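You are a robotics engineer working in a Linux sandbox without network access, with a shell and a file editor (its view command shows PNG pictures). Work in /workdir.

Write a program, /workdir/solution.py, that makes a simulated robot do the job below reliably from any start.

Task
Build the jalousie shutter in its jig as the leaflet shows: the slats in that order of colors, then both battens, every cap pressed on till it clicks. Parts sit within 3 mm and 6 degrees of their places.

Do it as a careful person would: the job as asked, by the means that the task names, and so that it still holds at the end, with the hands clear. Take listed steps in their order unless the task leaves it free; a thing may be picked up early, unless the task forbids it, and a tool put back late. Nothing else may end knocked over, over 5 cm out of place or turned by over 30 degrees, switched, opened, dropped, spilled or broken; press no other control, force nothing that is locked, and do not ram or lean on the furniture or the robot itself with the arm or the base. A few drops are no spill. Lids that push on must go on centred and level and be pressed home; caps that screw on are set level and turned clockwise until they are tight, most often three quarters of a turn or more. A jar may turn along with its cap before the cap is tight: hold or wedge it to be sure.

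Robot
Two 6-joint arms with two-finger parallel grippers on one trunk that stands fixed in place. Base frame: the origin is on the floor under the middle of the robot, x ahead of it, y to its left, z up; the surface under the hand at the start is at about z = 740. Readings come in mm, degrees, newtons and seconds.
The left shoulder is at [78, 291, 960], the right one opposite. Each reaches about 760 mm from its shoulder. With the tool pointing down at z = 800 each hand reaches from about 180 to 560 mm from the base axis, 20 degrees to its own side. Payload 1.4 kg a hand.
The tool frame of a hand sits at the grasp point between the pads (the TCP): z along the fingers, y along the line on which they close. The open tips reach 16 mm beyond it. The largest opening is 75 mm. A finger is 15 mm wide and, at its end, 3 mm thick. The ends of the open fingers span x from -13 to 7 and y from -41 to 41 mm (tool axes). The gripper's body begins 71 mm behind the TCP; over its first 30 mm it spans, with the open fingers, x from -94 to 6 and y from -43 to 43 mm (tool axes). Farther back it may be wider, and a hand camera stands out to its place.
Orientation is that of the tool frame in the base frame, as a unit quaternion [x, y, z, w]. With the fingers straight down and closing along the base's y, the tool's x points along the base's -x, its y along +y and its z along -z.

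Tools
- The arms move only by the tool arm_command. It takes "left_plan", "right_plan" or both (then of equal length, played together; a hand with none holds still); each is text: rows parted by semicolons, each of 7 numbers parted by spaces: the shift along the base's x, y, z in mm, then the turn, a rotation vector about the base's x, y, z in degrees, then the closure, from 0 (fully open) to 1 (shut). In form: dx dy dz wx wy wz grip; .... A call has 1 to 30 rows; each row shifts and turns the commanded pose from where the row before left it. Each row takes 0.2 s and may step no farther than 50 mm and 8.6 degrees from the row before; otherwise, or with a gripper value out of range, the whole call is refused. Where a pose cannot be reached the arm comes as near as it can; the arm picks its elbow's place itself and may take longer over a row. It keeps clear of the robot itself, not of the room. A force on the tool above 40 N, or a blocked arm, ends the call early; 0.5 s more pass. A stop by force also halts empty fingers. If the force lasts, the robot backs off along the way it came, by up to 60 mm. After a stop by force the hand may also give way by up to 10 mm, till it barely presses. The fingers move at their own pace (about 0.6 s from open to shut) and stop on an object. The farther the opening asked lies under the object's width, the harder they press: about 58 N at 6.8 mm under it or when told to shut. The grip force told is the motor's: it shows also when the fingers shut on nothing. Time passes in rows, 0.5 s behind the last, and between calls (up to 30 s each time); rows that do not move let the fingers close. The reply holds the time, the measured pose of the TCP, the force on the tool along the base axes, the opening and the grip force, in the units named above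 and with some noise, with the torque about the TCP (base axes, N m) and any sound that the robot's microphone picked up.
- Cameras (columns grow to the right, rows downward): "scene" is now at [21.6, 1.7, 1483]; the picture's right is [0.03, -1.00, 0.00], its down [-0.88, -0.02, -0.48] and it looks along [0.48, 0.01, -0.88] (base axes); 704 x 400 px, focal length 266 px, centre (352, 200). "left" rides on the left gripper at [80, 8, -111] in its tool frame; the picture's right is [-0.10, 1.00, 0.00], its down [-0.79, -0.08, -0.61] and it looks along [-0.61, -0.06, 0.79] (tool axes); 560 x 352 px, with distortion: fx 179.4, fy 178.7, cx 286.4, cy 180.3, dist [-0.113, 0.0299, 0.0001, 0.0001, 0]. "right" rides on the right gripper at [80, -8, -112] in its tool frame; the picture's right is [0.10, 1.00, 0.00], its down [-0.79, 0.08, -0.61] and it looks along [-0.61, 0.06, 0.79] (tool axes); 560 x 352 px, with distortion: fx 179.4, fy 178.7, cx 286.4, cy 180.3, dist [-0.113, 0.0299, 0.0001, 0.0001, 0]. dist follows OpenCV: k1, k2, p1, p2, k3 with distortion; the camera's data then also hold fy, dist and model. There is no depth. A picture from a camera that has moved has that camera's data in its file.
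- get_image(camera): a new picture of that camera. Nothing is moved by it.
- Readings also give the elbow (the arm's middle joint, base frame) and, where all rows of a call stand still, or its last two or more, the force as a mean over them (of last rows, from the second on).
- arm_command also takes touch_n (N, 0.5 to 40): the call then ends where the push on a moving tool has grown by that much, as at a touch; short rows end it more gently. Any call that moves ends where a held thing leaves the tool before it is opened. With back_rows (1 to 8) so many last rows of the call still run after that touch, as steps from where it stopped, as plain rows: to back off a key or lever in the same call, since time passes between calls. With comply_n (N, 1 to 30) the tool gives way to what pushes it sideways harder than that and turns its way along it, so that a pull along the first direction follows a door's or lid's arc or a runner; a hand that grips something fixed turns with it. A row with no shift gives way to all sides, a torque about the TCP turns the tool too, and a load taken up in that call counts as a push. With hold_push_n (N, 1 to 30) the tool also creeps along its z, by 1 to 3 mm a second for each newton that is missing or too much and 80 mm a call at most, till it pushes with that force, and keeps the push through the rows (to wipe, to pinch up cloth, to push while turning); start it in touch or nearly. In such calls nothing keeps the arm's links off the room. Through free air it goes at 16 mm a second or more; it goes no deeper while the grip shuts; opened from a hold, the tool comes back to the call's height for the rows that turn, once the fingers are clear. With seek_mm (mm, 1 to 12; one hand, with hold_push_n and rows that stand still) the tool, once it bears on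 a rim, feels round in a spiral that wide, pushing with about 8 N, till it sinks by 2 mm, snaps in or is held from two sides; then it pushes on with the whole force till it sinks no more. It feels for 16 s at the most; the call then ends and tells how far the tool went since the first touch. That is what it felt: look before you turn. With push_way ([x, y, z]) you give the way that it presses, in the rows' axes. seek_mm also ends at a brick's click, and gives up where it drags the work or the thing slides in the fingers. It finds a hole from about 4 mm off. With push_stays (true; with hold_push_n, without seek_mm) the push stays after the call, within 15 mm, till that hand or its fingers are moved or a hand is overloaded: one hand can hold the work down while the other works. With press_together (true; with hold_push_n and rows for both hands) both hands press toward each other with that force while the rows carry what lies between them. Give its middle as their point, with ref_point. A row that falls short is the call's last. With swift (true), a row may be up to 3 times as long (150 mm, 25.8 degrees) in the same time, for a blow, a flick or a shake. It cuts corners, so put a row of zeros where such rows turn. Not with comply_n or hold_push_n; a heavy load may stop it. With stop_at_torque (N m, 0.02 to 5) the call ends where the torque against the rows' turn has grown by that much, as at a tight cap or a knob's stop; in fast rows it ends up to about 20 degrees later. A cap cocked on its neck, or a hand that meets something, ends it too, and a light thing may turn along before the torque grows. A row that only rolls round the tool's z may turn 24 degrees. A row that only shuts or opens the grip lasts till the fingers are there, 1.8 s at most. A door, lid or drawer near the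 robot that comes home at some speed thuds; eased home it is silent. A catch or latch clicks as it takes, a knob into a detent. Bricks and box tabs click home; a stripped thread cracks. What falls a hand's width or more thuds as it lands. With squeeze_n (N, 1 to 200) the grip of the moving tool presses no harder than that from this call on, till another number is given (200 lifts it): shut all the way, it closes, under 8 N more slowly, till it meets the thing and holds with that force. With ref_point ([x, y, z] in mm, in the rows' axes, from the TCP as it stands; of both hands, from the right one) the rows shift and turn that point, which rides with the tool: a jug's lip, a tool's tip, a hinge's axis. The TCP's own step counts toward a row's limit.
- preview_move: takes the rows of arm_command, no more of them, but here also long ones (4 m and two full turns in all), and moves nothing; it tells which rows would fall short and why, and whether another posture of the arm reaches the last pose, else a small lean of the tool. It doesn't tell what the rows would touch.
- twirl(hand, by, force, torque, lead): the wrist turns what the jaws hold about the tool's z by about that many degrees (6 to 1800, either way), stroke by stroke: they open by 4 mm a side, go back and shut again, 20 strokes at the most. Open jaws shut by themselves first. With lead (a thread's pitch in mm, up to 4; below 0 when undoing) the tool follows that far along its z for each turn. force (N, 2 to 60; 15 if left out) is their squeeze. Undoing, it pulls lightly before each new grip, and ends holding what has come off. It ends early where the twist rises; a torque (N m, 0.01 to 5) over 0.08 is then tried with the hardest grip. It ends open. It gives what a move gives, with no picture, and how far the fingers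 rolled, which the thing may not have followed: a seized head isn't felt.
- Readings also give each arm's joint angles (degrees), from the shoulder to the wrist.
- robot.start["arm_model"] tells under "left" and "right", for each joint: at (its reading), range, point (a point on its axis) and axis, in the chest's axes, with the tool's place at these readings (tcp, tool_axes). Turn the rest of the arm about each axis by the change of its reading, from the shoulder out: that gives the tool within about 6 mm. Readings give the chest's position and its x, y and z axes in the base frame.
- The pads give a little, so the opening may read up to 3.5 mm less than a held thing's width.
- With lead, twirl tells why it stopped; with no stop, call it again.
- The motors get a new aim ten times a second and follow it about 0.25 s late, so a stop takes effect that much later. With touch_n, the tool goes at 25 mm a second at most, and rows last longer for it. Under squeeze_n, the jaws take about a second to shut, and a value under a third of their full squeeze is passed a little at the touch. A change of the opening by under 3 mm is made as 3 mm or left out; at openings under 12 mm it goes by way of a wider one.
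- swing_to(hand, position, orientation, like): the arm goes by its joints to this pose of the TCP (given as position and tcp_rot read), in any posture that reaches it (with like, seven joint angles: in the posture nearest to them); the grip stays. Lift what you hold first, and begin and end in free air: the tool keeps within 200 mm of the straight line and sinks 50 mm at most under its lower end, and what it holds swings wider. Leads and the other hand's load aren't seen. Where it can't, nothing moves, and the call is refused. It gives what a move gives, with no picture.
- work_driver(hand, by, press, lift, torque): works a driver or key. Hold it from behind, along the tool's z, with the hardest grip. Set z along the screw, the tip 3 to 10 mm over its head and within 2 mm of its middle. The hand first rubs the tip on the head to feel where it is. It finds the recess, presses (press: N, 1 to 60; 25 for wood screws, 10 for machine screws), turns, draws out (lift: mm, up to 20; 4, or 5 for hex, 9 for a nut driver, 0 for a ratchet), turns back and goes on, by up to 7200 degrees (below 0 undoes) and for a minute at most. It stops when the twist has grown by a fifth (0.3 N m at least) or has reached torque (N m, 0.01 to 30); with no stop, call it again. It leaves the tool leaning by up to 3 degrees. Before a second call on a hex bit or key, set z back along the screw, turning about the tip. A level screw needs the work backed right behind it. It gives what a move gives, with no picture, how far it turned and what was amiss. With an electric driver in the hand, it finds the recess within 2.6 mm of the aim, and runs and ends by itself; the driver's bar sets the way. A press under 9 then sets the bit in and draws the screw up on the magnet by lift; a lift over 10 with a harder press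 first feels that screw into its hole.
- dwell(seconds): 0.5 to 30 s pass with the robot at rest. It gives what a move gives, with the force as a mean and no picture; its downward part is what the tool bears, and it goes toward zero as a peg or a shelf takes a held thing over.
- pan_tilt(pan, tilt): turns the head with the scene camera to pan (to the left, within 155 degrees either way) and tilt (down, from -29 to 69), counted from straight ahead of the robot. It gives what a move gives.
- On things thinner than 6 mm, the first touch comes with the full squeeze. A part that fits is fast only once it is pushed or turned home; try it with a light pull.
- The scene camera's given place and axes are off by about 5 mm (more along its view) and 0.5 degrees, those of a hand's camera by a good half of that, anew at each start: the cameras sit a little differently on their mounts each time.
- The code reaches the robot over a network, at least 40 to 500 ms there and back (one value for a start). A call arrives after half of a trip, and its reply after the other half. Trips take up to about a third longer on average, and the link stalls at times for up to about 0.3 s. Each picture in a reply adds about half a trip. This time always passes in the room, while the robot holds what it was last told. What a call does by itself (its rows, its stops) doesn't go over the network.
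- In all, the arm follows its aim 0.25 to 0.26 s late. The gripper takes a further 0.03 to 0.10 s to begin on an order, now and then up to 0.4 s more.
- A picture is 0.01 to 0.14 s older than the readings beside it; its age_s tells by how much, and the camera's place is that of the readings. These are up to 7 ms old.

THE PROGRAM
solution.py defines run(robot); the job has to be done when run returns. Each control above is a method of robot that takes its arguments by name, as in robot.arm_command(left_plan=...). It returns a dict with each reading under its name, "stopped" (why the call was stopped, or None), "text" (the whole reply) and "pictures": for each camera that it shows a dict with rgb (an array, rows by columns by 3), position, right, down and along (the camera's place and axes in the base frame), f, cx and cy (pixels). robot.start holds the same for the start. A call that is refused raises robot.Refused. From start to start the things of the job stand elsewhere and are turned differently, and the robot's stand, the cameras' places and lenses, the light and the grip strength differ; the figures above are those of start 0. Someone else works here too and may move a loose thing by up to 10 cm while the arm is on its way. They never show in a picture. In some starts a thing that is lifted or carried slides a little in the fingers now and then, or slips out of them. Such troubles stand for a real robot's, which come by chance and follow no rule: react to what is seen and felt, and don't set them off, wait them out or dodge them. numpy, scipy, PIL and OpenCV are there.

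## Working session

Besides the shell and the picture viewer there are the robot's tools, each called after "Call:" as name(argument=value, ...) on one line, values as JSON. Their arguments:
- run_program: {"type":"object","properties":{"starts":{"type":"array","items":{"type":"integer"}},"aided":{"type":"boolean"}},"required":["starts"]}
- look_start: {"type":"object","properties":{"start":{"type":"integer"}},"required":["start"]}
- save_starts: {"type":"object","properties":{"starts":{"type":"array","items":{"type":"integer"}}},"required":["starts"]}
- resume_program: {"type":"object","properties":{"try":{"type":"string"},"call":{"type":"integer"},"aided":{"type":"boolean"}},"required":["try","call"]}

Start 0 reads:
t: 0.0
left_position: [298.3, 153.3, 1024.6]
left_tcp_rot: [0.004, 1.0, 0.0, 0.003]
left_force: [0.3, -1.3, 0.1]
left_ft_torque: [-0.05, -0.01, -0.01]
left_grip_width: 75.0
left_grip_force: 0.0
left_joint angles: [27.6, 10.6, 0.0, 82.7, 86.3, 90.2, 27.1]
left_elbow: [121.0, 267.8, 1218.9]
right_position: [274.8, -437.4, 973.0]
right_tcp_rot: [0.004, 1.0, -0.003, -0.004]
right_force: [0.9, -0.3, -0.5]
right_ft_torque: [0.0, 0.01, 0.01]
right_grip_width: 75.0
right_grip_force: 0.1
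right_joint angles: [-27.7, 4.8, 0.0, 101.3, 74.1, 90.5, -27.2]
right_elbow: [97.1, -320.1, 1223.0]
chest position: [-0.0, 0.1, 960.1]
chest axes: [[1.0, 0.0, 0.0], [0.0, 1.0, 0.0], [0.0, 0.0, 1.0]]
head pan, tilt: [1.5, 61.4]
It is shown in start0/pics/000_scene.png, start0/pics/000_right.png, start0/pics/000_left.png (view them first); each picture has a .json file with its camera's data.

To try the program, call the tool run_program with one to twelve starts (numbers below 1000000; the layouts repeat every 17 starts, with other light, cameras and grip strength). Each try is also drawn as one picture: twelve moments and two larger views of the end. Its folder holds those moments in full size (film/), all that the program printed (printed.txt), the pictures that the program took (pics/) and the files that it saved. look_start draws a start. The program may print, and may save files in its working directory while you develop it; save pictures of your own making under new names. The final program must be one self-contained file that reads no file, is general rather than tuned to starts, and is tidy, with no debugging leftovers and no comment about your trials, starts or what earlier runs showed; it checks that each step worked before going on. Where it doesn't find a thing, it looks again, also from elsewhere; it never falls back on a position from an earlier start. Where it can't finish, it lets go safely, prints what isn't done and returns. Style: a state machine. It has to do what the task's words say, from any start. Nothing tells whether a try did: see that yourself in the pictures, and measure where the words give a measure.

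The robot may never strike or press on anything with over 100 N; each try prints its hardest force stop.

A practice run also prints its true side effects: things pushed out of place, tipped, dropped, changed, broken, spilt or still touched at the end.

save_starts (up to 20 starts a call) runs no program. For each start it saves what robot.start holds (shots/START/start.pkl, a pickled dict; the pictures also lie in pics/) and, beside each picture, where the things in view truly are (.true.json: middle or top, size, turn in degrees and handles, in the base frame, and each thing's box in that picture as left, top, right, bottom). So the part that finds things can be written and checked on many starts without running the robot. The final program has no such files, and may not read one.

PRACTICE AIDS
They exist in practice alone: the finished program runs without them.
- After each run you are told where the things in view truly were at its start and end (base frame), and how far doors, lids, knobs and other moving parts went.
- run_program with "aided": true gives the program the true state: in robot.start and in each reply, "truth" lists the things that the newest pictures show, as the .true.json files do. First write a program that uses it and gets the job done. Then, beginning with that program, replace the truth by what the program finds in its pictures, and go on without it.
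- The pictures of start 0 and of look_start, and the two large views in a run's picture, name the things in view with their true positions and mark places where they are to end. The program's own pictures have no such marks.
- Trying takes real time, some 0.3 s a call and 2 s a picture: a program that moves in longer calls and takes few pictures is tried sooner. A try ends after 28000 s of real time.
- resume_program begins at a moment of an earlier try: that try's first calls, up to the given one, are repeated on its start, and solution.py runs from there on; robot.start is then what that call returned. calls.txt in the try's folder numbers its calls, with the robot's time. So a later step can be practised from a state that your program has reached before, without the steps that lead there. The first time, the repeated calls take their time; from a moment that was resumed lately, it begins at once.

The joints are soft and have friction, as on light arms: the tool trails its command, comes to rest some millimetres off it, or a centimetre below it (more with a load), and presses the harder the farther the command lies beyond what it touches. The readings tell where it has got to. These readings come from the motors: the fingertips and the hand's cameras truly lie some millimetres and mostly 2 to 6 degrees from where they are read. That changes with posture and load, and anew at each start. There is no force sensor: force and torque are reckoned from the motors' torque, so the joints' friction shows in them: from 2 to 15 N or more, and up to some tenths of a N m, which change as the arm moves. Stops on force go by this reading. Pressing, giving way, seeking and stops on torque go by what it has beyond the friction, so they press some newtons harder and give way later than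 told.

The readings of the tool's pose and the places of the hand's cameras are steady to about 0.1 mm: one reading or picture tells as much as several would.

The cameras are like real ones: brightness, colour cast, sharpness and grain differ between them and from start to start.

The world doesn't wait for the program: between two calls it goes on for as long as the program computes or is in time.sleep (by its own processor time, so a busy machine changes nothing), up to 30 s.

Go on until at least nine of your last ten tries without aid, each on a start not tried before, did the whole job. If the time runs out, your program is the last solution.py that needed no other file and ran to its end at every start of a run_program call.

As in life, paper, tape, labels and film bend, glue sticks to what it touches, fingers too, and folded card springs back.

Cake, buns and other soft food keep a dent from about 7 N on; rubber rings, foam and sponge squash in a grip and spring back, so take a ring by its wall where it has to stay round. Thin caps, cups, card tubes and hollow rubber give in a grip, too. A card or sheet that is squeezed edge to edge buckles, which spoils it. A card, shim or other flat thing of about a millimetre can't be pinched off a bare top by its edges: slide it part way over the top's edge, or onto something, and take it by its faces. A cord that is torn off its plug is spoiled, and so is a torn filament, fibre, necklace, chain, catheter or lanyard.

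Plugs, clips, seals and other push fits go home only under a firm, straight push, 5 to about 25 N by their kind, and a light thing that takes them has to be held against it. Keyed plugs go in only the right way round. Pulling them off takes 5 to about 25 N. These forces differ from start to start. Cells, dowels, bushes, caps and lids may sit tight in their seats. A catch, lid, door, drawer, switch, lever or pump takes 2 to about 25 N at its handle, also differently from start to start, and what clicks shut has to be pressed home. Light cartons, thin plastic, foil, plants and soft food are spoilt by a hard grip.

```bash
cd /workdir; ls -laR . | head -50; cat start0/pics/*.json; nproc; free -g; python3 --version
```

```text
.:
total 16
drwxr-xr-x  4 agent agent 4096 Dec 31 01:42 .
drwxr-xr-x 22 root  root  4096 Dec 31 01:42 ..
drwxr-xr-x  2 agent agent 4096 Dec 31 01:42 pics
drwxr-xr-x  3 agent agent 4096 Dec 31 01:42 start0

./pics:
total 8
drwxr-xr-x 2 agent agent 4096 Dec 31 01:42 .
drwxr-xr-x 4 agent agent 4096 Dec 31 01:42 ..

./start0:
total 12
drwxr-xr-x 3 agent agent 4096 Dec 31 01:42 .
drwxr-xr-x 4 agent agent 4096 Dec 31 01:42 ..
drwxr-xr-x 2 agent agent 4096 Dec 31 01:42 pics

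./start0/pics:
total 936
drwxr-xr-x 2 agent agent   4096 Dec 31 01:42 .
drwxr-xr-x 3 agent agent   4096 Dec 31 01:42 ..
-rw-r--r-- 1 agent agent    274 Jan  1  1970 000_left.json
-rw-r--r-- 1 agent agent 299457 Jan  1  1970 000_left.png
-rw-r--r-- 1 agent agent    272 Jan  1  1970 000_right.json
-rw-r--r-- 1 agent agent 253881 Jan  1  1970 000_right.png
-rw-r--r-- 1 agent agent    193 Jan  1  1970 000_scene.json
-rw-r--r-- 1 agent agent 378723 Jan  1  1970 000_scene.png
{"position": [217.6, 162.2, 1135.7], "right": [0.1061, 0.9944, 0.0016], "down": [0.7822, -0.0845, 0.6174], "along": [0.6139, -0.0642, -0.7867], "f": 179.4, "cx": 286.4, "cy": 180.3, "fy": 178.7, "dist": [-0.113, 0.0299, 0.0001, 0.0001, 0], "model": "radial", "age_s": 0.023}{"position": [195.4, -443.5, 1085.1], "right": [-0.0885, 0.996, -0.0049], "down": [0.7928, 0.0734, 0.605], "along": [0.603, 0.0496, -0.7962], "f": 179.4, "cx": 286.4, "cy": 180.3, "fy": 178.7, "dist": [-0.113, 0.0299, 0.0001, 0.0001, 0], "model": "radial", "age_s": 0.035}{"position": [21.6, 1.7, 1483.0], "right": [0.0254, -0.9997, 0.0], "down": [-0.8779, -0.0223, -0.4783], "along": [0.4782, 0.0121, -0.8782], "f": 266.2, "cx": 352.0, "cy": 200.0, "age_s": 0.026}2
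               total        used        free      shared  buff/cache   available
Mem:               3           0           3           0           0           3
Swap:              0           0           0
Python 3.13.15
```

View /workdir/start0/pics/000_scene.png

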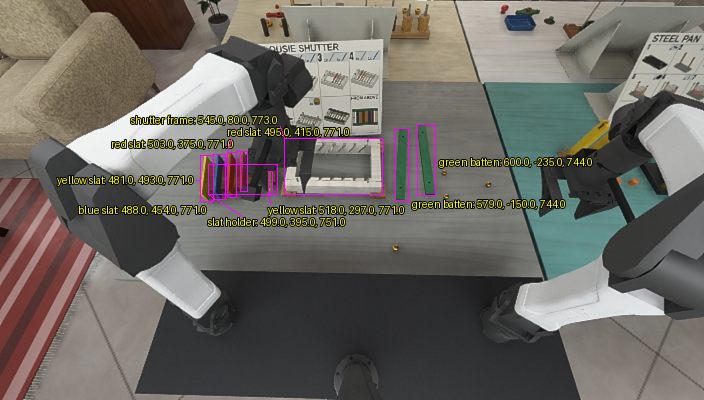

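View /workdir/start0/pics/000_right.png

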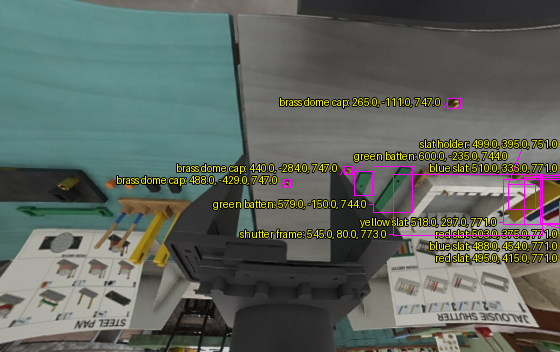

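View /workdir/start0/pics/000_left.png

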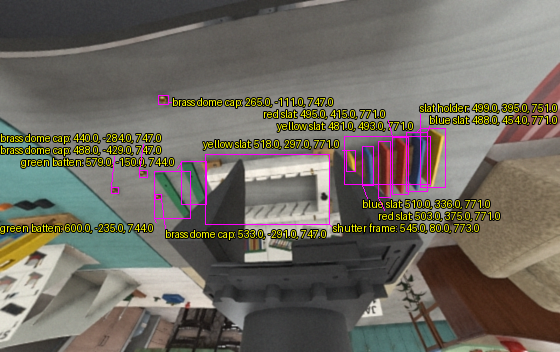

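Call:
save_starts(starts=[0,1,2,3,4,5,6,7,8,9,10,11,12,13,14,15,16])

```text
shots/0: start.pkl, pics/000_scene.true.json, pics/000_right.true.json, pics/000_left.true.json
shots/1: start.pkl, pics/000_scene.true.json, pics/000_right.true.json, pics/000_left.true.json
shots/2: start.pkl, pics/000_scene.true.json, pics/000_right.true.json, pics/000_left.true.json
shots/3: start.pkl, pics/000_scene.true.json, pics/000_right.true.json, pics/000_left.true.json
shots/4: start.pkl, pics/000_scene.true.json, pics/000_right.true.json, pics/000_left.true.json
shots/5: start.pkl, pics/000_scene.true.json, pics/000_right.true.json, pics/000_left.true.json
shots/6: start.pkl, pics/000_scene.true.json, pics/000_right.true.json, pics/000_left.true.json
shots/7: start.pkl, pics/000_scene.true.json, pics/000_right.true.json, pics/000_left.true.json
shots/8: start.pkl, pics/000_scene.true.json, pics/000_right.true.json, pics/000_left.true.json
shots/9: start.pkl, pics/000_scene.true.json, pics/000_right.true.json, pics/000_left.true.json
shots/10: start.pkl, pics/000_scene.true.json, pics/000_right.true.json, pics/000_left.true.json
shots/11: start.pkl, pics/000_scene.true.json, pics/000_right.true.json, pics/000_left.true.json
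shots/12: start.pkl, pics/000_scene.true.json, pics/000_right.true.json, pics/000_left.true.json
shots/13: start.pkl, pics/000_scene.true.json, pics/000_right.true.json, pics/000_left.true.json
shots/14: start.pkl, pics/000_scene.true.json, pics/000_right.true.json, pics/000_left.true.json
shots/15: start.pkl, pics/000_scene.true.json, pics/000_right.true.json, pics/000_left.true.json
shots/16: start.pkl, pics/000_scene.true.json, pics/000_right.true.json, pics/000_left.true.json
```

Call:
look_start(start=1)

```text
t: 0.0
left_position: [307.3, 247.8, 1026.9]
left_tcp_rot: [0.005, 1.0, -0.004, 0.003]
left_force: [-0.8, 0.1, 0.0]
left_ft_torque: [0.02, -0.04, 0.01]
left_grip_width: 75.0
left_grip_force: 0.0
left_joint angles: [10.0, 5.7, 0.0, 87.9, 86.1, 89.5, 9.4]
left_elbow: [105.9, 292.0, 1223.1]
right_position: [295.5, -398.6, 970.2]
right_tcp_rot: [0.005, 1.0, -0.003, -0.005]
right_force: [1.1, 0.5, -0.2]
right_ft_torque: [-0.06, 0.01, 0.0]
right_grip_width: 75.0
right_grip_force: 0.0
right_joint angles: [-19.2, 5.8, 0.0, 100.8, 73.9, 90.5, -18.7]
right_elbow: [104.1, -315.0, 1223.1]
chest position: [0.1, -0.2, 959.9]
chest axes: [[1.0, -0.0004, 0.0], [0.0004, 1.0, 0.0], [0.0, 0.0, 1.0]]
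head pan, tilt: [27.5, 54.6]
pictures: runs/002_start1/pics/000_scene.png, runs/002_start1/pics/000_right.png, runs/002_start1/pics/000_left.png
```

```bash
cd /workdir; ls shots/0 shots/0/pics; cat shots/0/pics/000_scene.true.json; echo; python3 -c "
import pickle
d=pickle.load(open('shots/0/start.pkl','rb'))
for k,v in d.items():
    if k=='pictures':
        for c,p in v.items(): print(c,{a:(b if a!='rgb' else b.shape) for a,b in p.items()})
    else: print(k,repr(v))
"; pip list 2>/dev/null
```

```text
shots/0:
pics
start.pkl

shots/0/pics:
000_left.json
000_left.png
000_left.true.json
000_right.json
000_right.png
000_right.true.json
000_scene.json
000_scene.png
000_scene.true.json
{"time_s": 0.0, "things": [{"name": "blue slat", "centre": [510.0, 336.0, 771.0], "size": [7.0, 150.0, 46.0], "yaw": -79.0, "tilt": 0, "foot_top_z": [748.0, 794.0]}, {"name": "yellow slat", "centre": [481.0, 493.0, 771.0], "size": [7.0, 150.0, 46.0], "yaw": -79.0, "tilt": 0, "foot_top_z": [748.0, 794.0], "box": [200, 155, 213, 201]}, {"name": "red slat", "centre": [503.0, 375.0, 771.0], "size": [7.0, 150.0, 46.0], "yaw": -79.0, "tilt": 0, "foot_top_z": [748.0, 794.0], "box": [240, 151, 247, 191]}, {"name": "yellow slat", "centre": [518.0, 297.0, 771.0], "size": [7.0, 150.0, 46.0], "yaw": -79.0, "tilt": 0, "foot_top_z": [748.0, 794.0], "box": [268, 171, 272, 192]}, {"name": "blue slat", "centre": [488.0, 454.0, 771.0], "size": [7.0, 150.0, 46.0], "yaw": -79.0, "tilt": 0, "foot_top_z": [748.0, 794.0], "box": [213, 154, 225, 199]}, {"name": "red slat", "centre": [495.0, 415.0, 771.0], "size": [7.0, 150.0, 46.0], "yaw": -79.0, "tilt": 0, "foot_top_z": [748.0, 794.0], "box": [227, 152, 236, 197]}, {"name": "green batten", "centre": [579.0, -150.0, 744.0], "size": [304.0, 31.0, 9.0], "yaw": -6.0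, "tilt": 0, "foot_top_z": [740.0, 749.0], "box": [395, 128, 408, 200]}, {"name": "green batten", "centre": [600.0, -235.0, 744.0], "size": [304.0, 31.0, 9.0], "yaw": 0.0, "tilt": 0, "foot_top_z": [740.0, 749.0], "box": [417, 124, 435, 195]}, {"name": "brass dome cap", "centre": [488.0, -429.0, 747.0], "size": [16.0, 16.0, 14.0], "yaw": -158.0, "tilt": 0, "foot_top_z": [740.0, 754.0]}, {"name": "brass dome cap", "centre": [440.0, -284.0, 747.0], "size": [16.0, 16.0, 14.0], "yaw": 88.0, "tilt": 0, "foot_top_z": [740.0, 754.0]}, {"name": "brass dome cap", "centre": [265.0, -111.0, 747.0], "size": [16.0, 16.0, 14.0], "yaw": -110.0, "tilt": 0, "foot_top_z": [740.0, 754.0]}, {"name": "brass dome cap", "centre": [533.0, -291.0, 747.0], "size": [16.0, 16.0, 14.0], "yaw": -156.0, "tilt": 0, "foot_top_z": [740.0, 754.0]}, {"name": "shutter frame", "centre": [545.0, 80.0, 773.0], "size": [304.0, 196.0, 65.0], "yaw": -90.0, "tilt": 0, "foot_top_z": [740.0, 805.0], "box": [284, 138, 382, 194]}, {"name": "slat holder", "centre": [499.0, 395.0, 751.0], "size": [236.0, 90.0, 22.0], "yaw": -79.0, "tilt": 0, "foot_top_z": [740.0, 762.0], "box": [208, 164, 277, 194]}]}
stopped None
text 't: 0.0\nleft_position: [298.3, 153.3, 1024.6]\nleft_tcp_rot: [0.004, 1.0, 0.0, 0.003]\nleft_force: [0.3, -1.3, 0.1]\nleft_ft_torque: [-0.05, -0.01, -0.01]\nleft_grip_width: 75.0\nleft_grip_force: 0.0\nleft_joint angles: [27.6, 10.6, 0.0, 82.7, 86.3, 90.2, 27.1]\nleft_elbow: [121.0, 267.8, 1218.9]\nright_position: [274.8, -437.4, 973.0]\nright_tcp_rot: [0.004, 1.0, -0.003, -0.004]\nright_force: [0.9, -0.3, -0.5]\nright_ft_torque: [0.0, 0.01, 0.01]\nright_grip_width: 75.0\nright_grip_force: 0.1\nright_joint angles: [-27.7, 4.8, 0.0, 101.3, 74.1, 90.5, -27.2]\nright_elbow: [97.1, -320.1, 1223.0]\nchest position: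 [-0.0, 0.1, 960.1]\nchest axes: [[1.0, 0.0, 0.0], [0.0, 1.0, 0.0], [0.0, 0.0, 1.0]]\nhead pan, tilt: [1.5, 61.4]'
t 0.0
left_position [298.3, 153.3, 1024.6]
left_tcp_rot [0.004, 1.0, 0.0, 0.003]
left_force [0.3, -1.3, 0.1]
left_ft_torque [-0.05, -0.01, -0.01]
left_grip_width 75.0
left_grip_force 0.0
left_joint angles [27.6, 10.6, 0.0, 82.7, 86.3, 90.2, 27.1]
left_elbow [121.0, 267.8, 1218.9]
right_position [274.8, -437.4, 973.0]
right_tcp_rot [0.004, 1.0, -0.003, -0.004]
right_force [0.9, -0.3, -0.5]
right_ft_torque [0.0, 0.01, 0.01]
right_grip_width 75.0
right_grip_force 0.1
right_joint angles [-27.7, 4.8, 0.0, 101.3, 74.1, 90.5, -27.2]
right_elbow [97.1, -320.1, 1223.0]
chest position [-0.0, 0.1, 960.1]
chest axes [[1.0, 0.0, 0.0], [0.0, 1.0, 0.0], [0.0, 0.0, 1.0]]
head pan, tilt [1.5, 61.4]
scene {'position': array([  21.6,    1.7, 1483. ]), 'right': array([ 0.0254, -0.9997,  0.    ]), 'down': array([-0.8779, -0.0223, -0.4783]), 'along': array([ 0.4782,  0.0121, -0.8782]), 'f': 266.2, 'cx': 352.0, 'cy': 200.0, 'age_s': 0.026, 'rgb': (400, 704, 3)}
right {'position': array([ 195.4, -443.5, 1085.1]), 'right': array([-0.0885,  0.996 , -0.0049]), 'down': array([0.7928, 0.0734, 0.605 ]), 'along': array([ 0.603 ,  0.0496, -0.7962]), 'f': 179.4, 'cx': 286.4, 'cy': 180.3, 'fy': 178.7, 'dist': array([-1.13e-01,  2.99e-02,  1.00e-04,  1.00e-04,  0.00e+00]), 'model': 'radial', 'age_s': 0.035, 'rgb': (352, 560, 3)}
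left {'position': array([ 217.6,  162.2, 1135.7]), 'right': array([0.1061, 0.9944, 0.0016]), 'down': array([ 0.7822, -0.0845,  0.6174]), 'along': array([ 0.6139, -0.0642, -0.7867]), 'f': 179.4, 'cx': 286.4, 'cy': 180.3, 'fy': 178.7, 'dist': array([-1.13e-01,  2.99e-02,  1.00e-04,  1.00e-04,  0.00e+00]), 'model': 'radial', 'age_s': 0.023, 'rgb': (352, 560, 3)}
arm_model {'left': {'at': [27.61, 10.6, 0.0, 82.72, 86.3, 90.19, 27.13], 'range': [[-148.0, 173.0], [-88.0, 118.0], [0.0, 0.0], [2.0, 175.0], [-88.0, 88.0], [2.0, 178.0], [-118.0, 118.0]], 'point': [[60.0, 300.0, -40.9], [77.7, 290.7, 0.0], [77.7, 290.7, 0.0], [120.7, 268.2, 259.5], [340.6, 153.3, 305.2], [376.0, 134.8, 231.5], [341.3, 153.1, 195.9]], 'axis': [[0.0, 0.0, -1.0], [0.4634, 0.8862, 0.0], [0.0, 0.0, 0.0], [0.4634, 0.8862, 0.0], [0.4634, 0.8862, 0.0], [0.8861, -0.4634, 0.0067], [-0.0074, 0.0002, 1.0]], 'slides': [False, False, False, False, False, False, False], 'tcp': [298.2, 153.4, 64.6], 'tool_axes': [[-0.9999, 0.0082, -0.0074], [0.0082, 1.0, -0.0001], [0.0074, -0.0002, -1.0]]}, 'right': {'at': [-27.74, 4.77, 0.0, 101.29, 74.13, 90.54, -27.25], 'range': [[-148.0, 173.0], [-88.0, 118.0], [0.0, 0.0], [2.0, 175.0], [-88.0, 88.0], [2.0, 178.0], [-118.0, 118.0]], 'point': [[60.0, -300.0, -40.9], [77.7, -309.3, 0.0], [77.7, -309.3, 0.0], [97.1, -319.5, 263.1], [320.2, -436.8, 253.0], [354.9, -455.1, 178.9], [319.7, -437.0, 143.7]], 'axis': [[0.0, 0.0, 1.0], [0.4655, 0.885, 0.0], [0.0, 0.0, 0.0], [0.4655, 0.885, 0.0], [0.4655, 0.885, 0.0], [-0.885, 0.4655, 0.0032], [-0.0072, -0.0068, -1.0]], 'slides': [False, False, False, False, False, False, False], 'tcp': [274.8, -437.5, 13.0], 'tool_axes': [[-0.9999, 0.0087, 0.0072], [0.0086, 0.9999, -0.0069], [-0.0072, -0.0068, -1.0]]}}
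```

View /workdir/runs/002_start1/pics/000_scene.png

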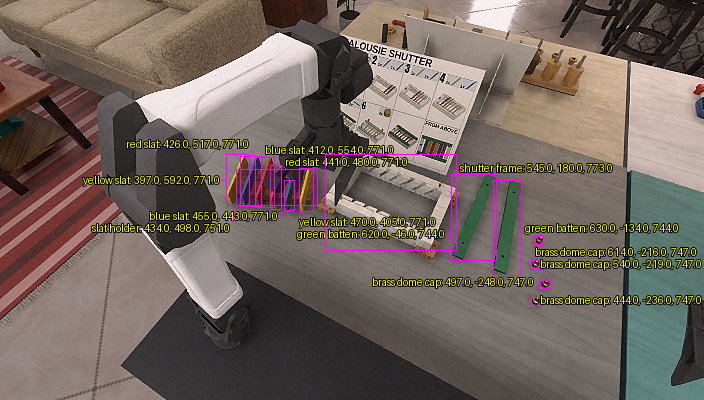

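```bash
cd /workdir; python3 -c "
import json,pickle,glob
for s in range(17):
    th={}
    for c in ['scene','left','right']:
        for t in json.load(open(f'shots/{s}/pics/000_{c}.true.json'))['things']:
            th[(t['name'],tuple(t['centre']))]=t
    d=pickle.load(open(f'shots/{s}/start.pkl','rb'))
    print('==',s,d['left_position'],d['right_position'],d['head pan, tilt'],d['chest position'],d['chest axes'][0])
    for k in sorted(th,key=lambda k:(k[0].split()[-1],k[1][1])):
        t=th[k]; print('   ',t['name'],t['centre'],t['size'],t['yaw'],t['tilt'],[x for x in t if x not in ('name','centre','size','yaw','tilt','foot_top_z','box')] or '')
"; python3 -c "import numpy,scipy,cv2,PIL;print(numpy.__version__,scipy.__version__,cv2.__version__,PIL.__version__)"; python3 -c "import matplotlib" ; python3 -c "import torch"; python3 -c "import sklearn"; which gcc g++ cc
```

```text
== 0 [298.3, 153.3, 1024.6] [274.8, -437.4, 973.0] [1.5, 61.4] [-0.0, 0.1, 960.1] [1.0, 0.0, 0.0]
    green batten [600.0, -235.0, 744.0] [304.0, 31.0, 9.0] 0.0 0 
    green batten [579.0, -150.0, 744.0] [304.0, 31.0, 9.0] -6.0 0 
    brass dome cap [488.0, -429.0, 747.0] [16.0, 16.0, 14.0] -158.0 0 
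    brass dome cap [533.0, -291.0, 747.0] [16.0, 16.0, 14.0] -156.0 0 
    brass dome cap [440.0, -284.0, 747.0] [16.0, 16.0, 14.0] 88.0 0 
    brass dome cap [265.0, -111.0, 747.0] [16.0, 16.0, 14.0] -110.0 0 
    shutter frame [545.0, 80.0, 773.0] [304.0, 196.0, 65.0] -90.0 0 
    slat holder [499.0, 395.0, 751.0] [236.0, 90.0, 22.0] -79.0 0 
    yellow slat [518.0, 297.0, 771.0] [7.0, 150.0, 46.0] -79.0 0 
    blue slat [510.0, 336.0, 771.0] [7.0, 150.0, 46.0] -79.0 0 
    red slat [503.0, 375.0, 771.0] [7.0, 150.0, 46.0] -79.0 0 
    red slat [495.0, 415.0, 771.0] [7.0, 150.0, 46.0] -79.0 0 
    blue slat [488.0, 454.0, 771.0] [7.0, 150.0, 46.0] -79.0 0 
    yellow slat [481.0, 493.0, 771.0] [7.0, 150.0, 46.0] -79.0 0 
== 1 [307.3, 247.8, 1026.9] [295.5, -398.6, 970.2] [27.5, 54.6] [0.1, -0.2, 959.9] [1.0, -0.0004, 0.0]
    green batten [630.0, -134.0, 744.0] [304.0, 31.0, 9.0] -176.0 0 
    green batten [620.0, -46.0, 744.0] [304.0, 31.0, 9.0] -2.0 0 
    brass dome cap [497.0, -248.0, 747.0] [16.0, 16.0, 14.0] -2.0 0 
    brass dome cap [444.0, -236.0, 747.0] [16.0, 16.0, 14.0] 10.0 0 
    brass dome cap [540.0, -219.0, 747.0] [16.0, 16.0, 14.0] 98.0 0 
    brass dome cap [614.0, -216.0, 747.0] [16.0, 16.0, 14.0] 29.0 0 
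    shutter frame [545.0, 180.0, 773.0] [304.0, 196.0, 65.0] -90.0 0 
    slat holder [434.0, 498.0, 751.0] [236.0, 90.0, 22.0] -69.0 0 
    yellow fork post [600.0, -685.0, 835.0] [16.0, 26.0, 166.0] -90.0 0 
    yellow fork post [600.0, -625.0, 835.0] [16.0, 26.0, 166.0] -90.0 0 
    yellow slat [470.0, 405.0, 771.0] [7.0, 150.0, 46.0] -69.0 0 
    blue slat [455.0, 443.0, 771.0] [7.0, 150.0, 46.0] -69.0 0 
    red slat [441.0, 480.0, 771.0] [7.0, 150.0, 46.0] -69.0 0 
    red slat [426.0, 517.0, 771.0] [7.0, 150.0, 46.0] -69.0 0 
    blue slat [412.0, 554.0, 771.0] [7.0, 150.0, 46.0] -69.0 0 
    yellow slat [397.0, 592.0, 771.0] [7.0, 150.0, 46.0] -69.0 0 
== 2 [297.8, 155.1, 973.8] [310.5, -124.7, 974.1] [8.6, 59.3] [0.1, 0.1, 960.0] [1.0, -0.0004, 0.0]
    green batten [540.0, -298.0, 744.0] [304.0, 31.0, 9.0] 171.0 0 
    green batten [673.0, -221.0, 744.0] [304.0, 31.0, 9.0] -180.0 0 
    brass dome cap [616.0, -389.0, 747.0] [16.0, 16.0, 14.0] -56.0 0 
    brass dome cap [412.0, -204.0, 747.0] [16.0, 16.0, 14.0] 105.0 0 
    brass dome cap [433.0, -139.0, 747.0] [16.0, 16.0, 14.0] -177.0 0 
    brass dome cap [353.0, -80.0, 747.0] [16.0, 16.0, 14.0] -165.0 0 
    shutter frame [545.0, 80.0, 773.0] [304.0, 196.0, 65.0] -90.0 0 
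    slat holder [495.0, 386.0, 751.0] [236.0, 90.0, 22.0] -101.0 0 
    yellow slat [477.0, 288.0, 771.0] [7.0, 150.0, 46.0] -101.0 0 
    blue slat [484.0, 327.0, 771.0] [7.0, 150.0, 46.0] -101.0 0 
    red slat [491.0, 366.0, 771.0] [7.0, 150.0, 46.0] -101.0 0 
    red slat [499.0, 405.0, 771.0] [7.0, 150.0, 46.0] -101.0 0 
    blue slat [506.0, 445.0, 771.0] [7.0, 150.0, 46.0] -101.0 0 
    yellow slat [513.0, 484.0, 771.0] [7.0, 150.0, 46.0] -101.0 0 
== 3 [285.6, 176.9, 1007.6] [285.0, -419.8, 970.8] [13.9, 56.5] [0.2, -0.1, 960.0] [1.0, -0.0004, 0.0]
    green batten [535.0, -160.0, 744.0] [304.0, 31.0, 9.0] -2.0 0 
    green batten [628.0, -76.0, 744.0] [304.0, 31.0, 9.0] 3.0 0 
    brass dome cap [773.0, -267.0, 747.0] [16.0, 16.0, 14.0] 26.0 0 
    brass dome cap [547.0, -259.0, 747.0] [16.0, 16.0, 14.0] 142.0 0 
    brass dome cap [767.0, -178.0, 747.0] [16.0, 16.0, 14.0] 177.0 0 
    brass dome cap [328.0, -125.0, 747.0] [16.0, 16.0, 14.0] -122.0 0 
    shutter frame [595.0, 130.0, 773.0] [304.0, 196.0, 65.0] -90.0 0 
    slat holder [457.0, 463.0, 751.0] [236.0, 90.0, 22.0] -101.0 0 
    yellow slat [439.0, 364.0, 771.0] [7.0, 150.0, 46.0] -101.0 0 
    blue slat [446.0, 404.0, 771.0] [7.0, 150.0, 46.0] -101.0 0 
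    red slat [454.0, 443.0, 771.0] [7.0, 150.0, 46.0] -101.0 0 
    red slat [461.0, 482.0, 771.0] [7.0, 150.0, 46.0] -101.0 0 
    blue slat [468.0, 522.0, 771.0] [7.0, 150.0, 46.0] -101.0 0 
    yellow slat [476.0, 561.0, 771.0] [7.0, 150.0, 46.0] -101.0 0 
== 4 [279.8, 186.3, 1028.4] [322.4, -92.3, 973.8] [7.0, 61.1] [-0.1, -0.1, 960.0] [1.0, -0.0004, 0.0]
    green batten [381.0, -308.0, 744.0] [304.0, 31.0, 9.0] -178.0 0 
    green batten [429.0, -130.0, 744.0] [304.0, 31.0, 9.0] 179.0 0 
    brass dome cap [628.0, -338.0, 747.0] [16.0, 16.0, 14.0] -180.0 0 
    brass dome cap [574.0, -198.0, 747.0] [16.0, 16.0, 14.0] -137.0 0 
    brass dome cap [751.0, -140.0, 747.0] [16.0, 16.0, 14.0] -138.0 0 
    brass dome cap [375.0, -9.0, 747.0] [16.0, 16.0, 14.0] 62.0 0 
    shutter frame [595.0, 130.0, 773.0] [304.0, 196.0, 65.0] -90.0 0 
    slat holder [459.0, 474.0, 751.0] [236.0, 90.0, 22.0] -127.0 0 
    yellow slat [399.0, 395.0, 771.0] [7.0, 150.0, 46.0] -127.0 0 
    blue slat [423.0, 426.0, 771.0] [7.0, 150.0, 46.0] -127.0 0 
    red slat [447.0, 458.0, 771.0] [7.0, 150.0, 46.0] -127.0 0 
    red slat [472.0, 490.0, 771.0] [7.0, 150.0, 46.0] -127.0 0 
    blue slat [496.0, 522.0, 771.0] [7.0, 150.0, 46.0] -127.0 0 
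    yellow slat [520.0, 553.0, 771.0] [7.0, 150.0, 46.0] -127.0 0 
== 5 [301.8, 147.1, 973.8] [260.3, -461.9, 973.3] [2.7, 55.2] [0.0, -0.0, 960.0] [1.0, -0.0004, 0.0]
    green batten [697.0, -286.0, 744.0] [304.0, 31.0, 9.0] -175.0 0 
    green batten [548.0, -175.0, 744.0] [304.0, 31.0, 9.0] 171.0 0 
    brass dome cap [627.0, -456.0, 747.0] [16.0, 16.0, 14.0] 86.0 0 
    brass dome cap [544.0, -408.0, 747.0] [16.0, 16.0, 14.0] 21.0 0 
    brass dome cap [591.0, -397.0, 747.0] [16.0, 16.0, 14.0] -122.0 0 
    brass dome cap [669.0, -384.0, 747.0] [16.0, 16.0, 14.0] 29.0 0 
    shutter frame [595.0, 30.0, 773.0] [304.0, 196.0, 65.0] -90.0 0 
    slat holder [494.0, 381.0, 751.0] [236.0, 90.0, 22.0] -77.0 0 
    yellow slat [517.0, 284.0, 771.0] [7.0, 150.0, 46.0] -77.0 0 
    blue slat [508.0, 323.0, 771.0] [7.0, 150.0, 46.0] -77.0 0 
    red slat [499.0, 362.0, 771.0] [7.0, 150.0, 46.0] -77.0 0 
    red slat [490.0, 401.0, 771.0] [7.0, 150.0, 46.0] -77.0 0 
    blue slat [481.0, 440.0, 771.0] [7.0, 150.0, 46.0] -77.0 0 
    yellow slat [471.0, 479.0, 771.0] [7.0, 150.0, 46.0] -77.0 0 
== 6 [256.5, 463.7, 1027.0] [297.1, -152.0, 973.8] [5.8, 59.0] [-0.1, -0.1, 960.1] [1.0, -0.0004, 0.0]
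    green batten [536.0, -315.0, 744.0] [304.0, 31.0, 9.0] -1.0 0 
    green batten [609.0, -254.0, 744.0] [304.0, 31.0, 9.0] 0.0 0 
    brass dome cap [418.0, -389.0, 747.0] [16.0, 16.0, 14.0] 72.0 0 
    brass dome cap [522.0, -388.0, 747.0] [16.0, 16.0, 14.0] 58.0 0 
    brass dome cap [401.0, -101.0, 747.0] [16.0, 16.0, 14.0] 85.0 0 
    shutter frame [545.0, -20.0, 773.0] [304.0, 196.0, 65.0] -90.0 0 
    slat holder [492.0, 290.0, 751.0] [236.0, 90.0, 22.0] -79.0 0 
    yellow slat [511.0, 192.0, 771.0] [7.0, 150.0, 46.0] -79.0 0 
    blue slat [503.0, 231.0, 771.0] [7.0, 150.0, 46.0] -79.0 0 
    red slat [495.0, 271.0, 771.0] [7.0, 150.0, 46.0] -79.0 0 
    red slat [488.0, 310.0, 771.0] [7.0, 150.0, 46.0] -79.0 0 
    blue slat [480.0, 349.0, 771.0] [7.0, 150.0, 46.0] -79.0 0 
    yellow slat [473.0, 388.0, 771.0] [7.0, 150.0, 46.0] -79.0 0 
== 7 [317.6, 102.6, 974.0] [238.8, -482.4, 973.0] [-11.8, 60.1] [-0.0, 0.1, 960.1] [1.0, -0.0004, 0.0]
    green batten [441.0, -448.0, 744.0] [304.0, 31.0, 9.0] -9.0 0 
    green batten [587.0, -317.0, 744.0] [304.0, 31.0, 9.0] -5.0 0 
    brass dome cap [460.0, -564.0, 747.0] [16.0, 16.0, 14.0] 65.0 0 
    brass dome cap [671.0, -414.0, 747.0] [16.0, 16.0, 14.0] -39.0 0 
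    shutter frame [595.0, -70.0, 773.0] [304.0, 196.0, 65.0] -90.0 0 
    slat holder [428.0, 253.0, 751.0] [236.0, 90.0, 22.0] -127.0 0 
    yellow slat [367.0, 174.0, 771.0] [7.0, 150.0, 46.0] -127.0 0 
    blue slat [391.0, 206.0, 771.0] [7.0, 150.0, 46.0] -127.0 0 
    red slat [416.0, 237.0, 771.0] [7.0, 150.0, 46.0] -127.0 0 
    red slat [440.0, 269.0, 771.0] [7.0, 150.0, 46.0] -127.0 0 
    blue slat [464.0, 301.0, 771.0] [7.0, 150.0, 46.0] -127.0 0 
    yellow slat [488.0, 333.0, 771.0] [7.0, 150.0, 46.0] -127.0 0 
== 8 [243.3, 481.5, 1003.7] [267.3, -61.1, 973.7] [0.3, 59.2] [-0.2, 0.1, 959.9] [1.0, 0.0, 0.0]
    green batten [668.0, -309.0, 744.0] [304.0, 31.0, 9.0] 22.0 0 
    green batten [660.0, -173.0, 744.0] [304.0, 31.0, 9.0] -2.0 0 
    brass dome cap [460.0, -341.0, 747.0] [16.0, 16.0, 14.0] 77.0 0 
    brass dome cap [292.0, -320.0, 747.0] [16.0, 16.0, 14.0] -150.0 0 
    brass dome cap [355.0, -200.0, 747.0] [16.0, 16.0, 14.0] -159.0 0 
    brass dome cap [295.0, -77.0, 747.0] [16.0, 16.0, 14.0] 88.0 0 
    shutter frame [545.0, 80.0, 773.0] [304.0, 196.0, 65.0] -90.0 0 
    slat holder [558.0, 417.0, 751.0] [236.0, 90.0, 22.0] -103.0 0 
    yellow slat [536.0, 320.0, 771.0] [7.0, 150.0, 46.0] -103.0 0 
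    blue slat [545.0, 359.0, 771.0] [7.0, 150.0, 46.0] -103.0 0 
    red slat [554.0, 398.0, 771.0] [7.0, 150.0, 46.0] -103.0 0 
    red slat [563.0, 437.0, 771.0] [7.0, 150.0, 46.0] -103.0 0 
    blue slat [571.0, 476.0, 771.0] [7.0, 150.0, 46.0] -103.0 0 
    yellow slat [580.0, 515.0, 771.0] [7.0, 150.0, 46.0] -103.0 0 
== 9 [257.7, 468.3, 972.1] [263.3, -455.4, 974.5] [20.2, 52.4] [0.0, 0.0, 960.0] [1.0, -0.0004, 0.0]
    green batten [697.0, -294.0, 744.0] [304.0, 31.0, 9.0] 6.0 0 
    green batten [454.0, -53.0, 744.0] [304.0, 31.0, 9.0] -92.0 0 
    brass dome cap [573.0, -478.0, 747.0] [16.0, 16.0, 14.0] -127.0 0 
    brass dome cap [756.0, -379.0, 747.0] [16.0, 16.0, 14.0] 20.0 0 
    brass dome cap [492.0, -270.0, 747.0] [16.0, 16.0, 14.0] -147.0 0 
    slat holder [481.0, 283.0, 751.0] [236.0, 90.0, 22.0] -109.0 0 
    yellow slat [448.0, 188.0, 771.0] [7.0, 150.0, 46.0] -109.0 0 
    blue slat [461.0, 226.0, 771.0] [7.0, 150.0, 46.0] -109.0 0 
    red slat [474.0, 264.0, 771.0] [7.0, 150.0, 46.0] -109.0 0 
    red slat [487.0, 301.0, 771.0] [7.0, 150.0, 46.0] -109.0 0 
    blue slat [500.0, 339.0, 771.0] [7.0, 150.0, 46.0] -109.0 0 
    yellow slat [513.0, 377.0, 771.0] [7.0, 150.0, 46.0] -109.0 0 
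== 10 [298.2, 151.3, 1023.8] [273.4, -442.4, 973.0] [1.4, 59.2] [-0.1, -0.0, 959.9] [1.0, 0.0, 0.0]
    green batten [667.0, -218.0, 744.0] [304.0, 31.0, 9.0] -179.0 0 
    green batten [488.0, -152.0, 744.0] [304.0, 31.0, 9.0] 3.0 0 
    brass dome cap [425.0, -424.0, 747.0] [16.0, 16.0, 14.0] -160.0 0 
    brass dome cap [540.0, -348.0, 747.0] [16.0, 16.0, 14.0] -6.0 0 
    brass dome cap [612.0, -314.0, 747.0] [16.0, 16.0, 14.0] 119.0 0 
    brass dome cap [340.0, -300.0, 747.0] [16.0, 16.0, 14.0] -44.0 0 
    shutter frame [545.0, 80.0, 773.0] [304.0, 196.0, 65.0] -90.0 0 
    slat holder [486.0, 397.0, 751.0] [236.0, 90.0, 22.0] -113.0 0 
    yellow slat [447.0, 305.0, 771.0] [7.0, 150.0, 46.0] -113.0 0 
    blue slat [463.0, 342.0, 771.0] [7.0, 150.0, 46.0] -113.0 0 
    red slat [478.0, 378.0, 771.0] [7.0, 150.0, 46.0] -113.0 0 
    red slat [494.0, 415.0, 771.0] [7.0, 150.0, 46.0] -113.0 0 
    blue slat [509.0, 452.0, 771.0] [7.0, 150.0, 46.0] -113.0 0 
    yellow slat [525.0, 489.0, 771.0] [7.0, 150.0, 46.0] -113.0 0 
== 11 [280.6, 279.8, 973.1] [297.5, -397.0, 968.7] [5.1, 56.2] [-0.0, 0.1, 959.9] [1.0, -0.0004, 0.0]
    green batten [499.0, -319.0, 744.0] [304.0, 31.0, 9.0] -86.0 0 
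    green batten [704.0, -19.0, 744.0] [304.0, 31.0, 9.0] 3.0 0 
    brass dome cap [351.0, -273.0, 747.0] [16.0, 16.0, 14.0] 92.0 0 
    brass dome cap [559.0, -172.0, 747.0] [16.0, 16.0, 14.0] -96.0 0 
    brass dome cap [439.0, -142.0, 747.0] [16.0, 16.0, 14.0] -12.0 0 
    brass dome cap [535.0, -95.0, 747.0] [16.0, 16.0, 14.0] -2.0 0 
    shutter frame [545.0, 180.0, 773.0] [304.0, 196.0, 65.0] -90.0 0 
    slat holder [398.0, 496.0, 751.0] [236.0, 90.0, 22.0] -96.0 0 
    yellow fork post [600.0, -685.0, 835.0] [16.0, 26.0, 166.0] -90.0 0 
    yellow fork post [600.0, -625.0, 835.0] [16.0, 26.0, 166.0] -90.0 0 
    yellow slat [388.0, 396.0, 771.0] [7.0, 150.0, 46.0] -96.0 0 
    blue slat [392.0, 436.0, 771.0] [7.0, 150.0, 46.0] -96.0 0 
    red slat [396.0, 476.0, 771.0] [7.0, 150.0, 46.0] -96.0 0 
    red slat [400.0, 516.0, 771.0] [7.0, 150.0, 46.0] -96.0 0 
    blue slat [404.0, 555.0, 771.0] [7.0, 150.0, 46.0] -96.0 0 
    yellow slat [409.0, 595.0, 771.0] [7.0, 150.0, 46.0] -96.0 0 
== 12 [316.9, 104.1, 974.3] [299.4, -148.6, 973.9] [11.9, 61.2] [0.1, -0.1, 960.0] [1.0, -0.0004, 0.0]
    green batten [465.0, -478.0, 744.0] [304.0, 31.0, 9.0] 83.0 0 
    green batten [594.0, -232.0, 744.0] [304.0, 31.0, 9.0] -3.0 0 
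    brass dome cap [323.0, -299.0, 747.0] [16.0, 16.0, 14.0] 33.0 0 
    brass dome cap [641.0, -284.0, 747.0] [16.0, 16.0, 14.0] 121.0 0 
    brass dome cap [309.0, -170.0, 747.0] [16.0, 16.0, 14.0] -170.0 0 
    brass dome cap [376.0, -97.0, 747.0] [16.0, 16.0, 14.0] -142.0 0 
    shutter frame [545.0, 30.0, 773.0] [304.0, 196.0, 65.0] -90.0 0 
    slat holder [477.0, 349.0, 751.0] [236.0, 90.0, 22.0] -100.0 0 
    yellow slat [459.0, 250.0, 771.0] [7.0, 150.0, 46.0] -100.0 0 
    blue slat [466.0, 290.0, 771.0] [7.0, 150.0, 46.0] -100.0 0 
    red slat [473.0, 329.0, 771.0] [7.0, 150.0, 46.0] -100.0 0 
    red slat [480.0, 369.0, 771.0] [7.0, 150.0, 46.0] -100.0 0 
    blue slat [487.0, 408.0, 771.0] [7.0, 150.0, 46.0] -100.0 0 
    yellow slat [494.0, 447.0, 771.0] [7.0, 150.0, 46.0] -100.0 0 
== 13 [298.1, 151.0, 973.9] [312.8, -118.1, 974.3] [9.6, 60.1] [-0.1, 0.1, 960.1] [1.0, -0.0004, 0.0]
    green batten [483.0, -284.0, 744.0] [304.0, 31.0, 9.0] 1.0 0 
    green batten [558.0, -186.0, 744.0] [304.0, 31.0, 9.0] 1.0 0 
    brass dome cap [446.0, -379.0, 747.0] [16.0, 16.0, 14.0] -91.0 0 
    brass dome cap [597.0, -375.0, 747.0] [16.0, 16.0, 14.0] -167.0 0 
    brass dome cap [328.0, -112.0, 747.0] [16.0, 16.0, 14.0] 44.0 0 
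    brass dome cap [319.0, -41.0, 747.0] [16.0, 16.0, 14.0] 3.0 0 
    shutter frame [545.0, 80.0, 773.0] [304.0, 196.0, 65.0] -90.0 0 
    slat holder [463.0, 419.0, 751.0] [236.0, 90.0, 22.0] -120.0 0 
    yellow slat [413.0, 333.0, 771.0] [7.0, 150.0, 46.0] -120.0 0 
    blue slat [433.0, 368.0, 771.0] [7.0, 150.0, 46.0] -120.0 0 
    red slat [453.0, 402.0, 771.0] [7.0, 150.0, 46.0] -120.0 0 
    red slat [473.0, 437.0, 771.0] [7.0, 150.0, 46.0] -120.0 0 
    blue slat [493.0, 471.0, 771.0] [7.0, 150.0, 46.0] -120.0 0 
    yellow slat [513.0, 506.0, 771.0] [7.0, 150.0, 46.0] -120.0 0 
== 14 [239.6, 489.4, 1007.4] [277.7, -433.5, 971.1] [11.1, 58.9] [0.2, -0.1, 960.0] [1.0, -0.0004, 0.0]
    green batten [485.0, -230.0, 744.0] [304.0, 31.0, 9.0] -2.0 0 
    green batten [585.0, -145.0, 744.0] [304.0, 31.0, 9.0] 0.0 0 
    brass dome cap [535.0, -314.0, 747.0] [16.0, 16.0, 14.0] -148.0 0 
    brass dome cap [398.0, -286.0, 747.0] [16.0, 16.0, 14.0] 11.0 0 
    brass dome cap [504.0, -104.0, 747.0] [16.0, 16.0, 14.0] 72.0 0 
    brass dome cap [591.0, -104.0, 747.0] [16.0, 16.0, 14.0] 162.0 0 
    slat holder [511.0, 419.0, 751.0] [236.0, 90.0, 22.0] -85.0 0 
    yellow slat [519.0, 319.0, 771.0] [7.0, 150.0, 46.0] -85.0 0 
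    blue slat [516.0, 359.0, 771.0] [7.0, 150.0, 46.0] -85.0 0 
    red slat [513.0, 399.0, 771.0] [7.0, 150.0, 46.0] -85.0 0 
    red slat [509.0, 439.0, 771.0] [7.0, 150.0, 46.0] -85.0 0 
    blue slat [506.0, 479.0, 771.0] [7.0, 150.0, 46.0] -85.0 0 
    yellow slat [502.0, 519.0, 771.0] [7.0, 150.0, 46.0] -85.0 0 
== 15 [252.7, 474.6, 972.9] [314.2, -116.1, 974.1] [-1.3, 58.9] [0.0, -0.1, 960.1] [1.0, -0.0004, 0.0]
    green batten [641.0, -248.0, 744.0] [304.0, 31.0, 9.0] 3.0 0 
    green batten [589.0, -181.0, 744.0] [304.0, 31.0, 9.0] 4.0 0 
    brass dome cap [374.0, -316.0, 747.0] [16.0, 16.0, 14.0] 38.0 0 
    brass dome cap [431.0, -232.0, 747.0] [16.0, 16.0, 14.0] 1.0 0 
    brass dome cap [396.0, -230.0, 747.0] [16.0, 16.0, 14.0] 40.0 0 
    brass dome cap [365.0, -36.0, 747.0] [16.0, 16.0, 14.0] 40.0 0 
    shutter frame [595.0, 30.0, 773.0] [304.0, 196.0, 65.0] -90.0 0 
    slat holder [516.0, 378.0, 751.0] [236.0, 90.0, 22.0] -91.0 0 
    yellow slat [515.0, 278.0, 771.0] [7.0, 150.0, 46.0] -91.0 0 
    blue slat [515.0, 318.0, 771.0] [7.0, 150.0, 46.0] -91.0 0 
    red slat [515.0, 358.0, 771.0] [7.0, 150.0, 46.0] -91.0 0 
    red slat [516.0, 398.0, 771.0] [7.0, 150.0, 46.0] -91.0 0 
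    blue slat [516.0, 438.0, 771.0] [7.0, 150.0, 46.0] -91.0 0 
    yellow slat [517.0, 478.0, 771.0] [7.0, 150.0, 46.0] -91.0 0 
== 16 [304.4, 137.0, 1010.1] [298.8, -147.6, 1015.4] [-4.0, 55.4] [0.0, -0.0, 959.9] [1.0, -0.0004, 0.0]
    green batten [550.0, -292.0, 744.0] [304.0, 31.0, 9.0] -172.0 0 
    green batten [744.0, -195.0, 744.0] [304.0, 31.0, 9.0] -1.0 0 
    brass dome cap [581.0, -446.0, 747.0] [16.0, 16.0, 14.0] -20.0 0 
    brass dome cap [511.0, -411.0, 747.0] [16.0, 16.0, 14.0] 136.0 0 
    brass dome cap [413.0, -394.0, 747.0] [16.0, 16.0, 14.0] 104.0 0 
    brass dome cap [362.0, -71.0, 747.0] [16.0, 16.0, 14.0] -29.0 0 
    shutter frame [595.0, 30.0, 773.0] [304.0, 196.0, 65.0] -90.0 0 
    slat holder [465.0, 364.0, 751.0] [236.0, 90.0, 22.0] -96.0 0 
    yellow slat [455.0, 265.0, 771.0] [7.0, 150.0, 46.0] -96.0 0 
    blue slat [459.0, 305.0, 771.0] [7.0, 150.0, 46.0] -96.0 0 
    red slat [463.0, 344.0, 771.0] [7.0, 150.0, 46.0] -96.0 0 
    red slat [467.0, 384.0, 771.0] [7.0, 150.0, 46.0] -96.0 0 
    blue slat [471.0, 424.0, 771.0] [7.0, 150.0, 46.0] -96.0 0 
    yellow slat [475.0, 464.0, 771.0] [7.0, 150.0, 46.0] -96.0 0 
2.3.5 1.16.1 4.12.0 12.3.0Traceback (most recent call last):
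  File "<string>", line 1, in <module>
    import matplotlib
ModuleNotFoundError: No module named 'matplotlib'
Traceback (most recent call last):
  File "<string>", line 1, in <module>
    import torch
ModuleNotFoundError: No module named 'torch'
Traceback (most recent call last):
  File "<string>", line 1, in <module>
    import sklearn
ModuleNotFoundError: No module named 'sklearn'
which: no gcc in (/usr/local/sbin:/usr/local/bin:/usr/sbin:/usr/bin:/sbin:/bin)
which: no g++ in (/usr/local/sbin:/usr/local/bin:/usr/sbin:/usr/bin:/sbin:/bin)
which: no cc in (/usr/local/sbin:/usr/local/bin:/usr/sbin:/usr/bin:/sbin:/bin)
```

```bash
cd /workdir; mkdir -p tmp; python3 -c "
from PIL import Image
import numpy as np
ims=[Image.open(f'shots/{s}/pics/000_scene.png').convert('RGB') for s in range(17)]
for k in range(3):
    W=Image.new('RGB',(1408,1200))
    for i,im in enumerate(ims[k*6:k*6+6]): W.paste(im,((i%2)*704,(i//2)*400))
    W.save(f'tmp/m{k}.png')
"
```

```text
(no output)
```

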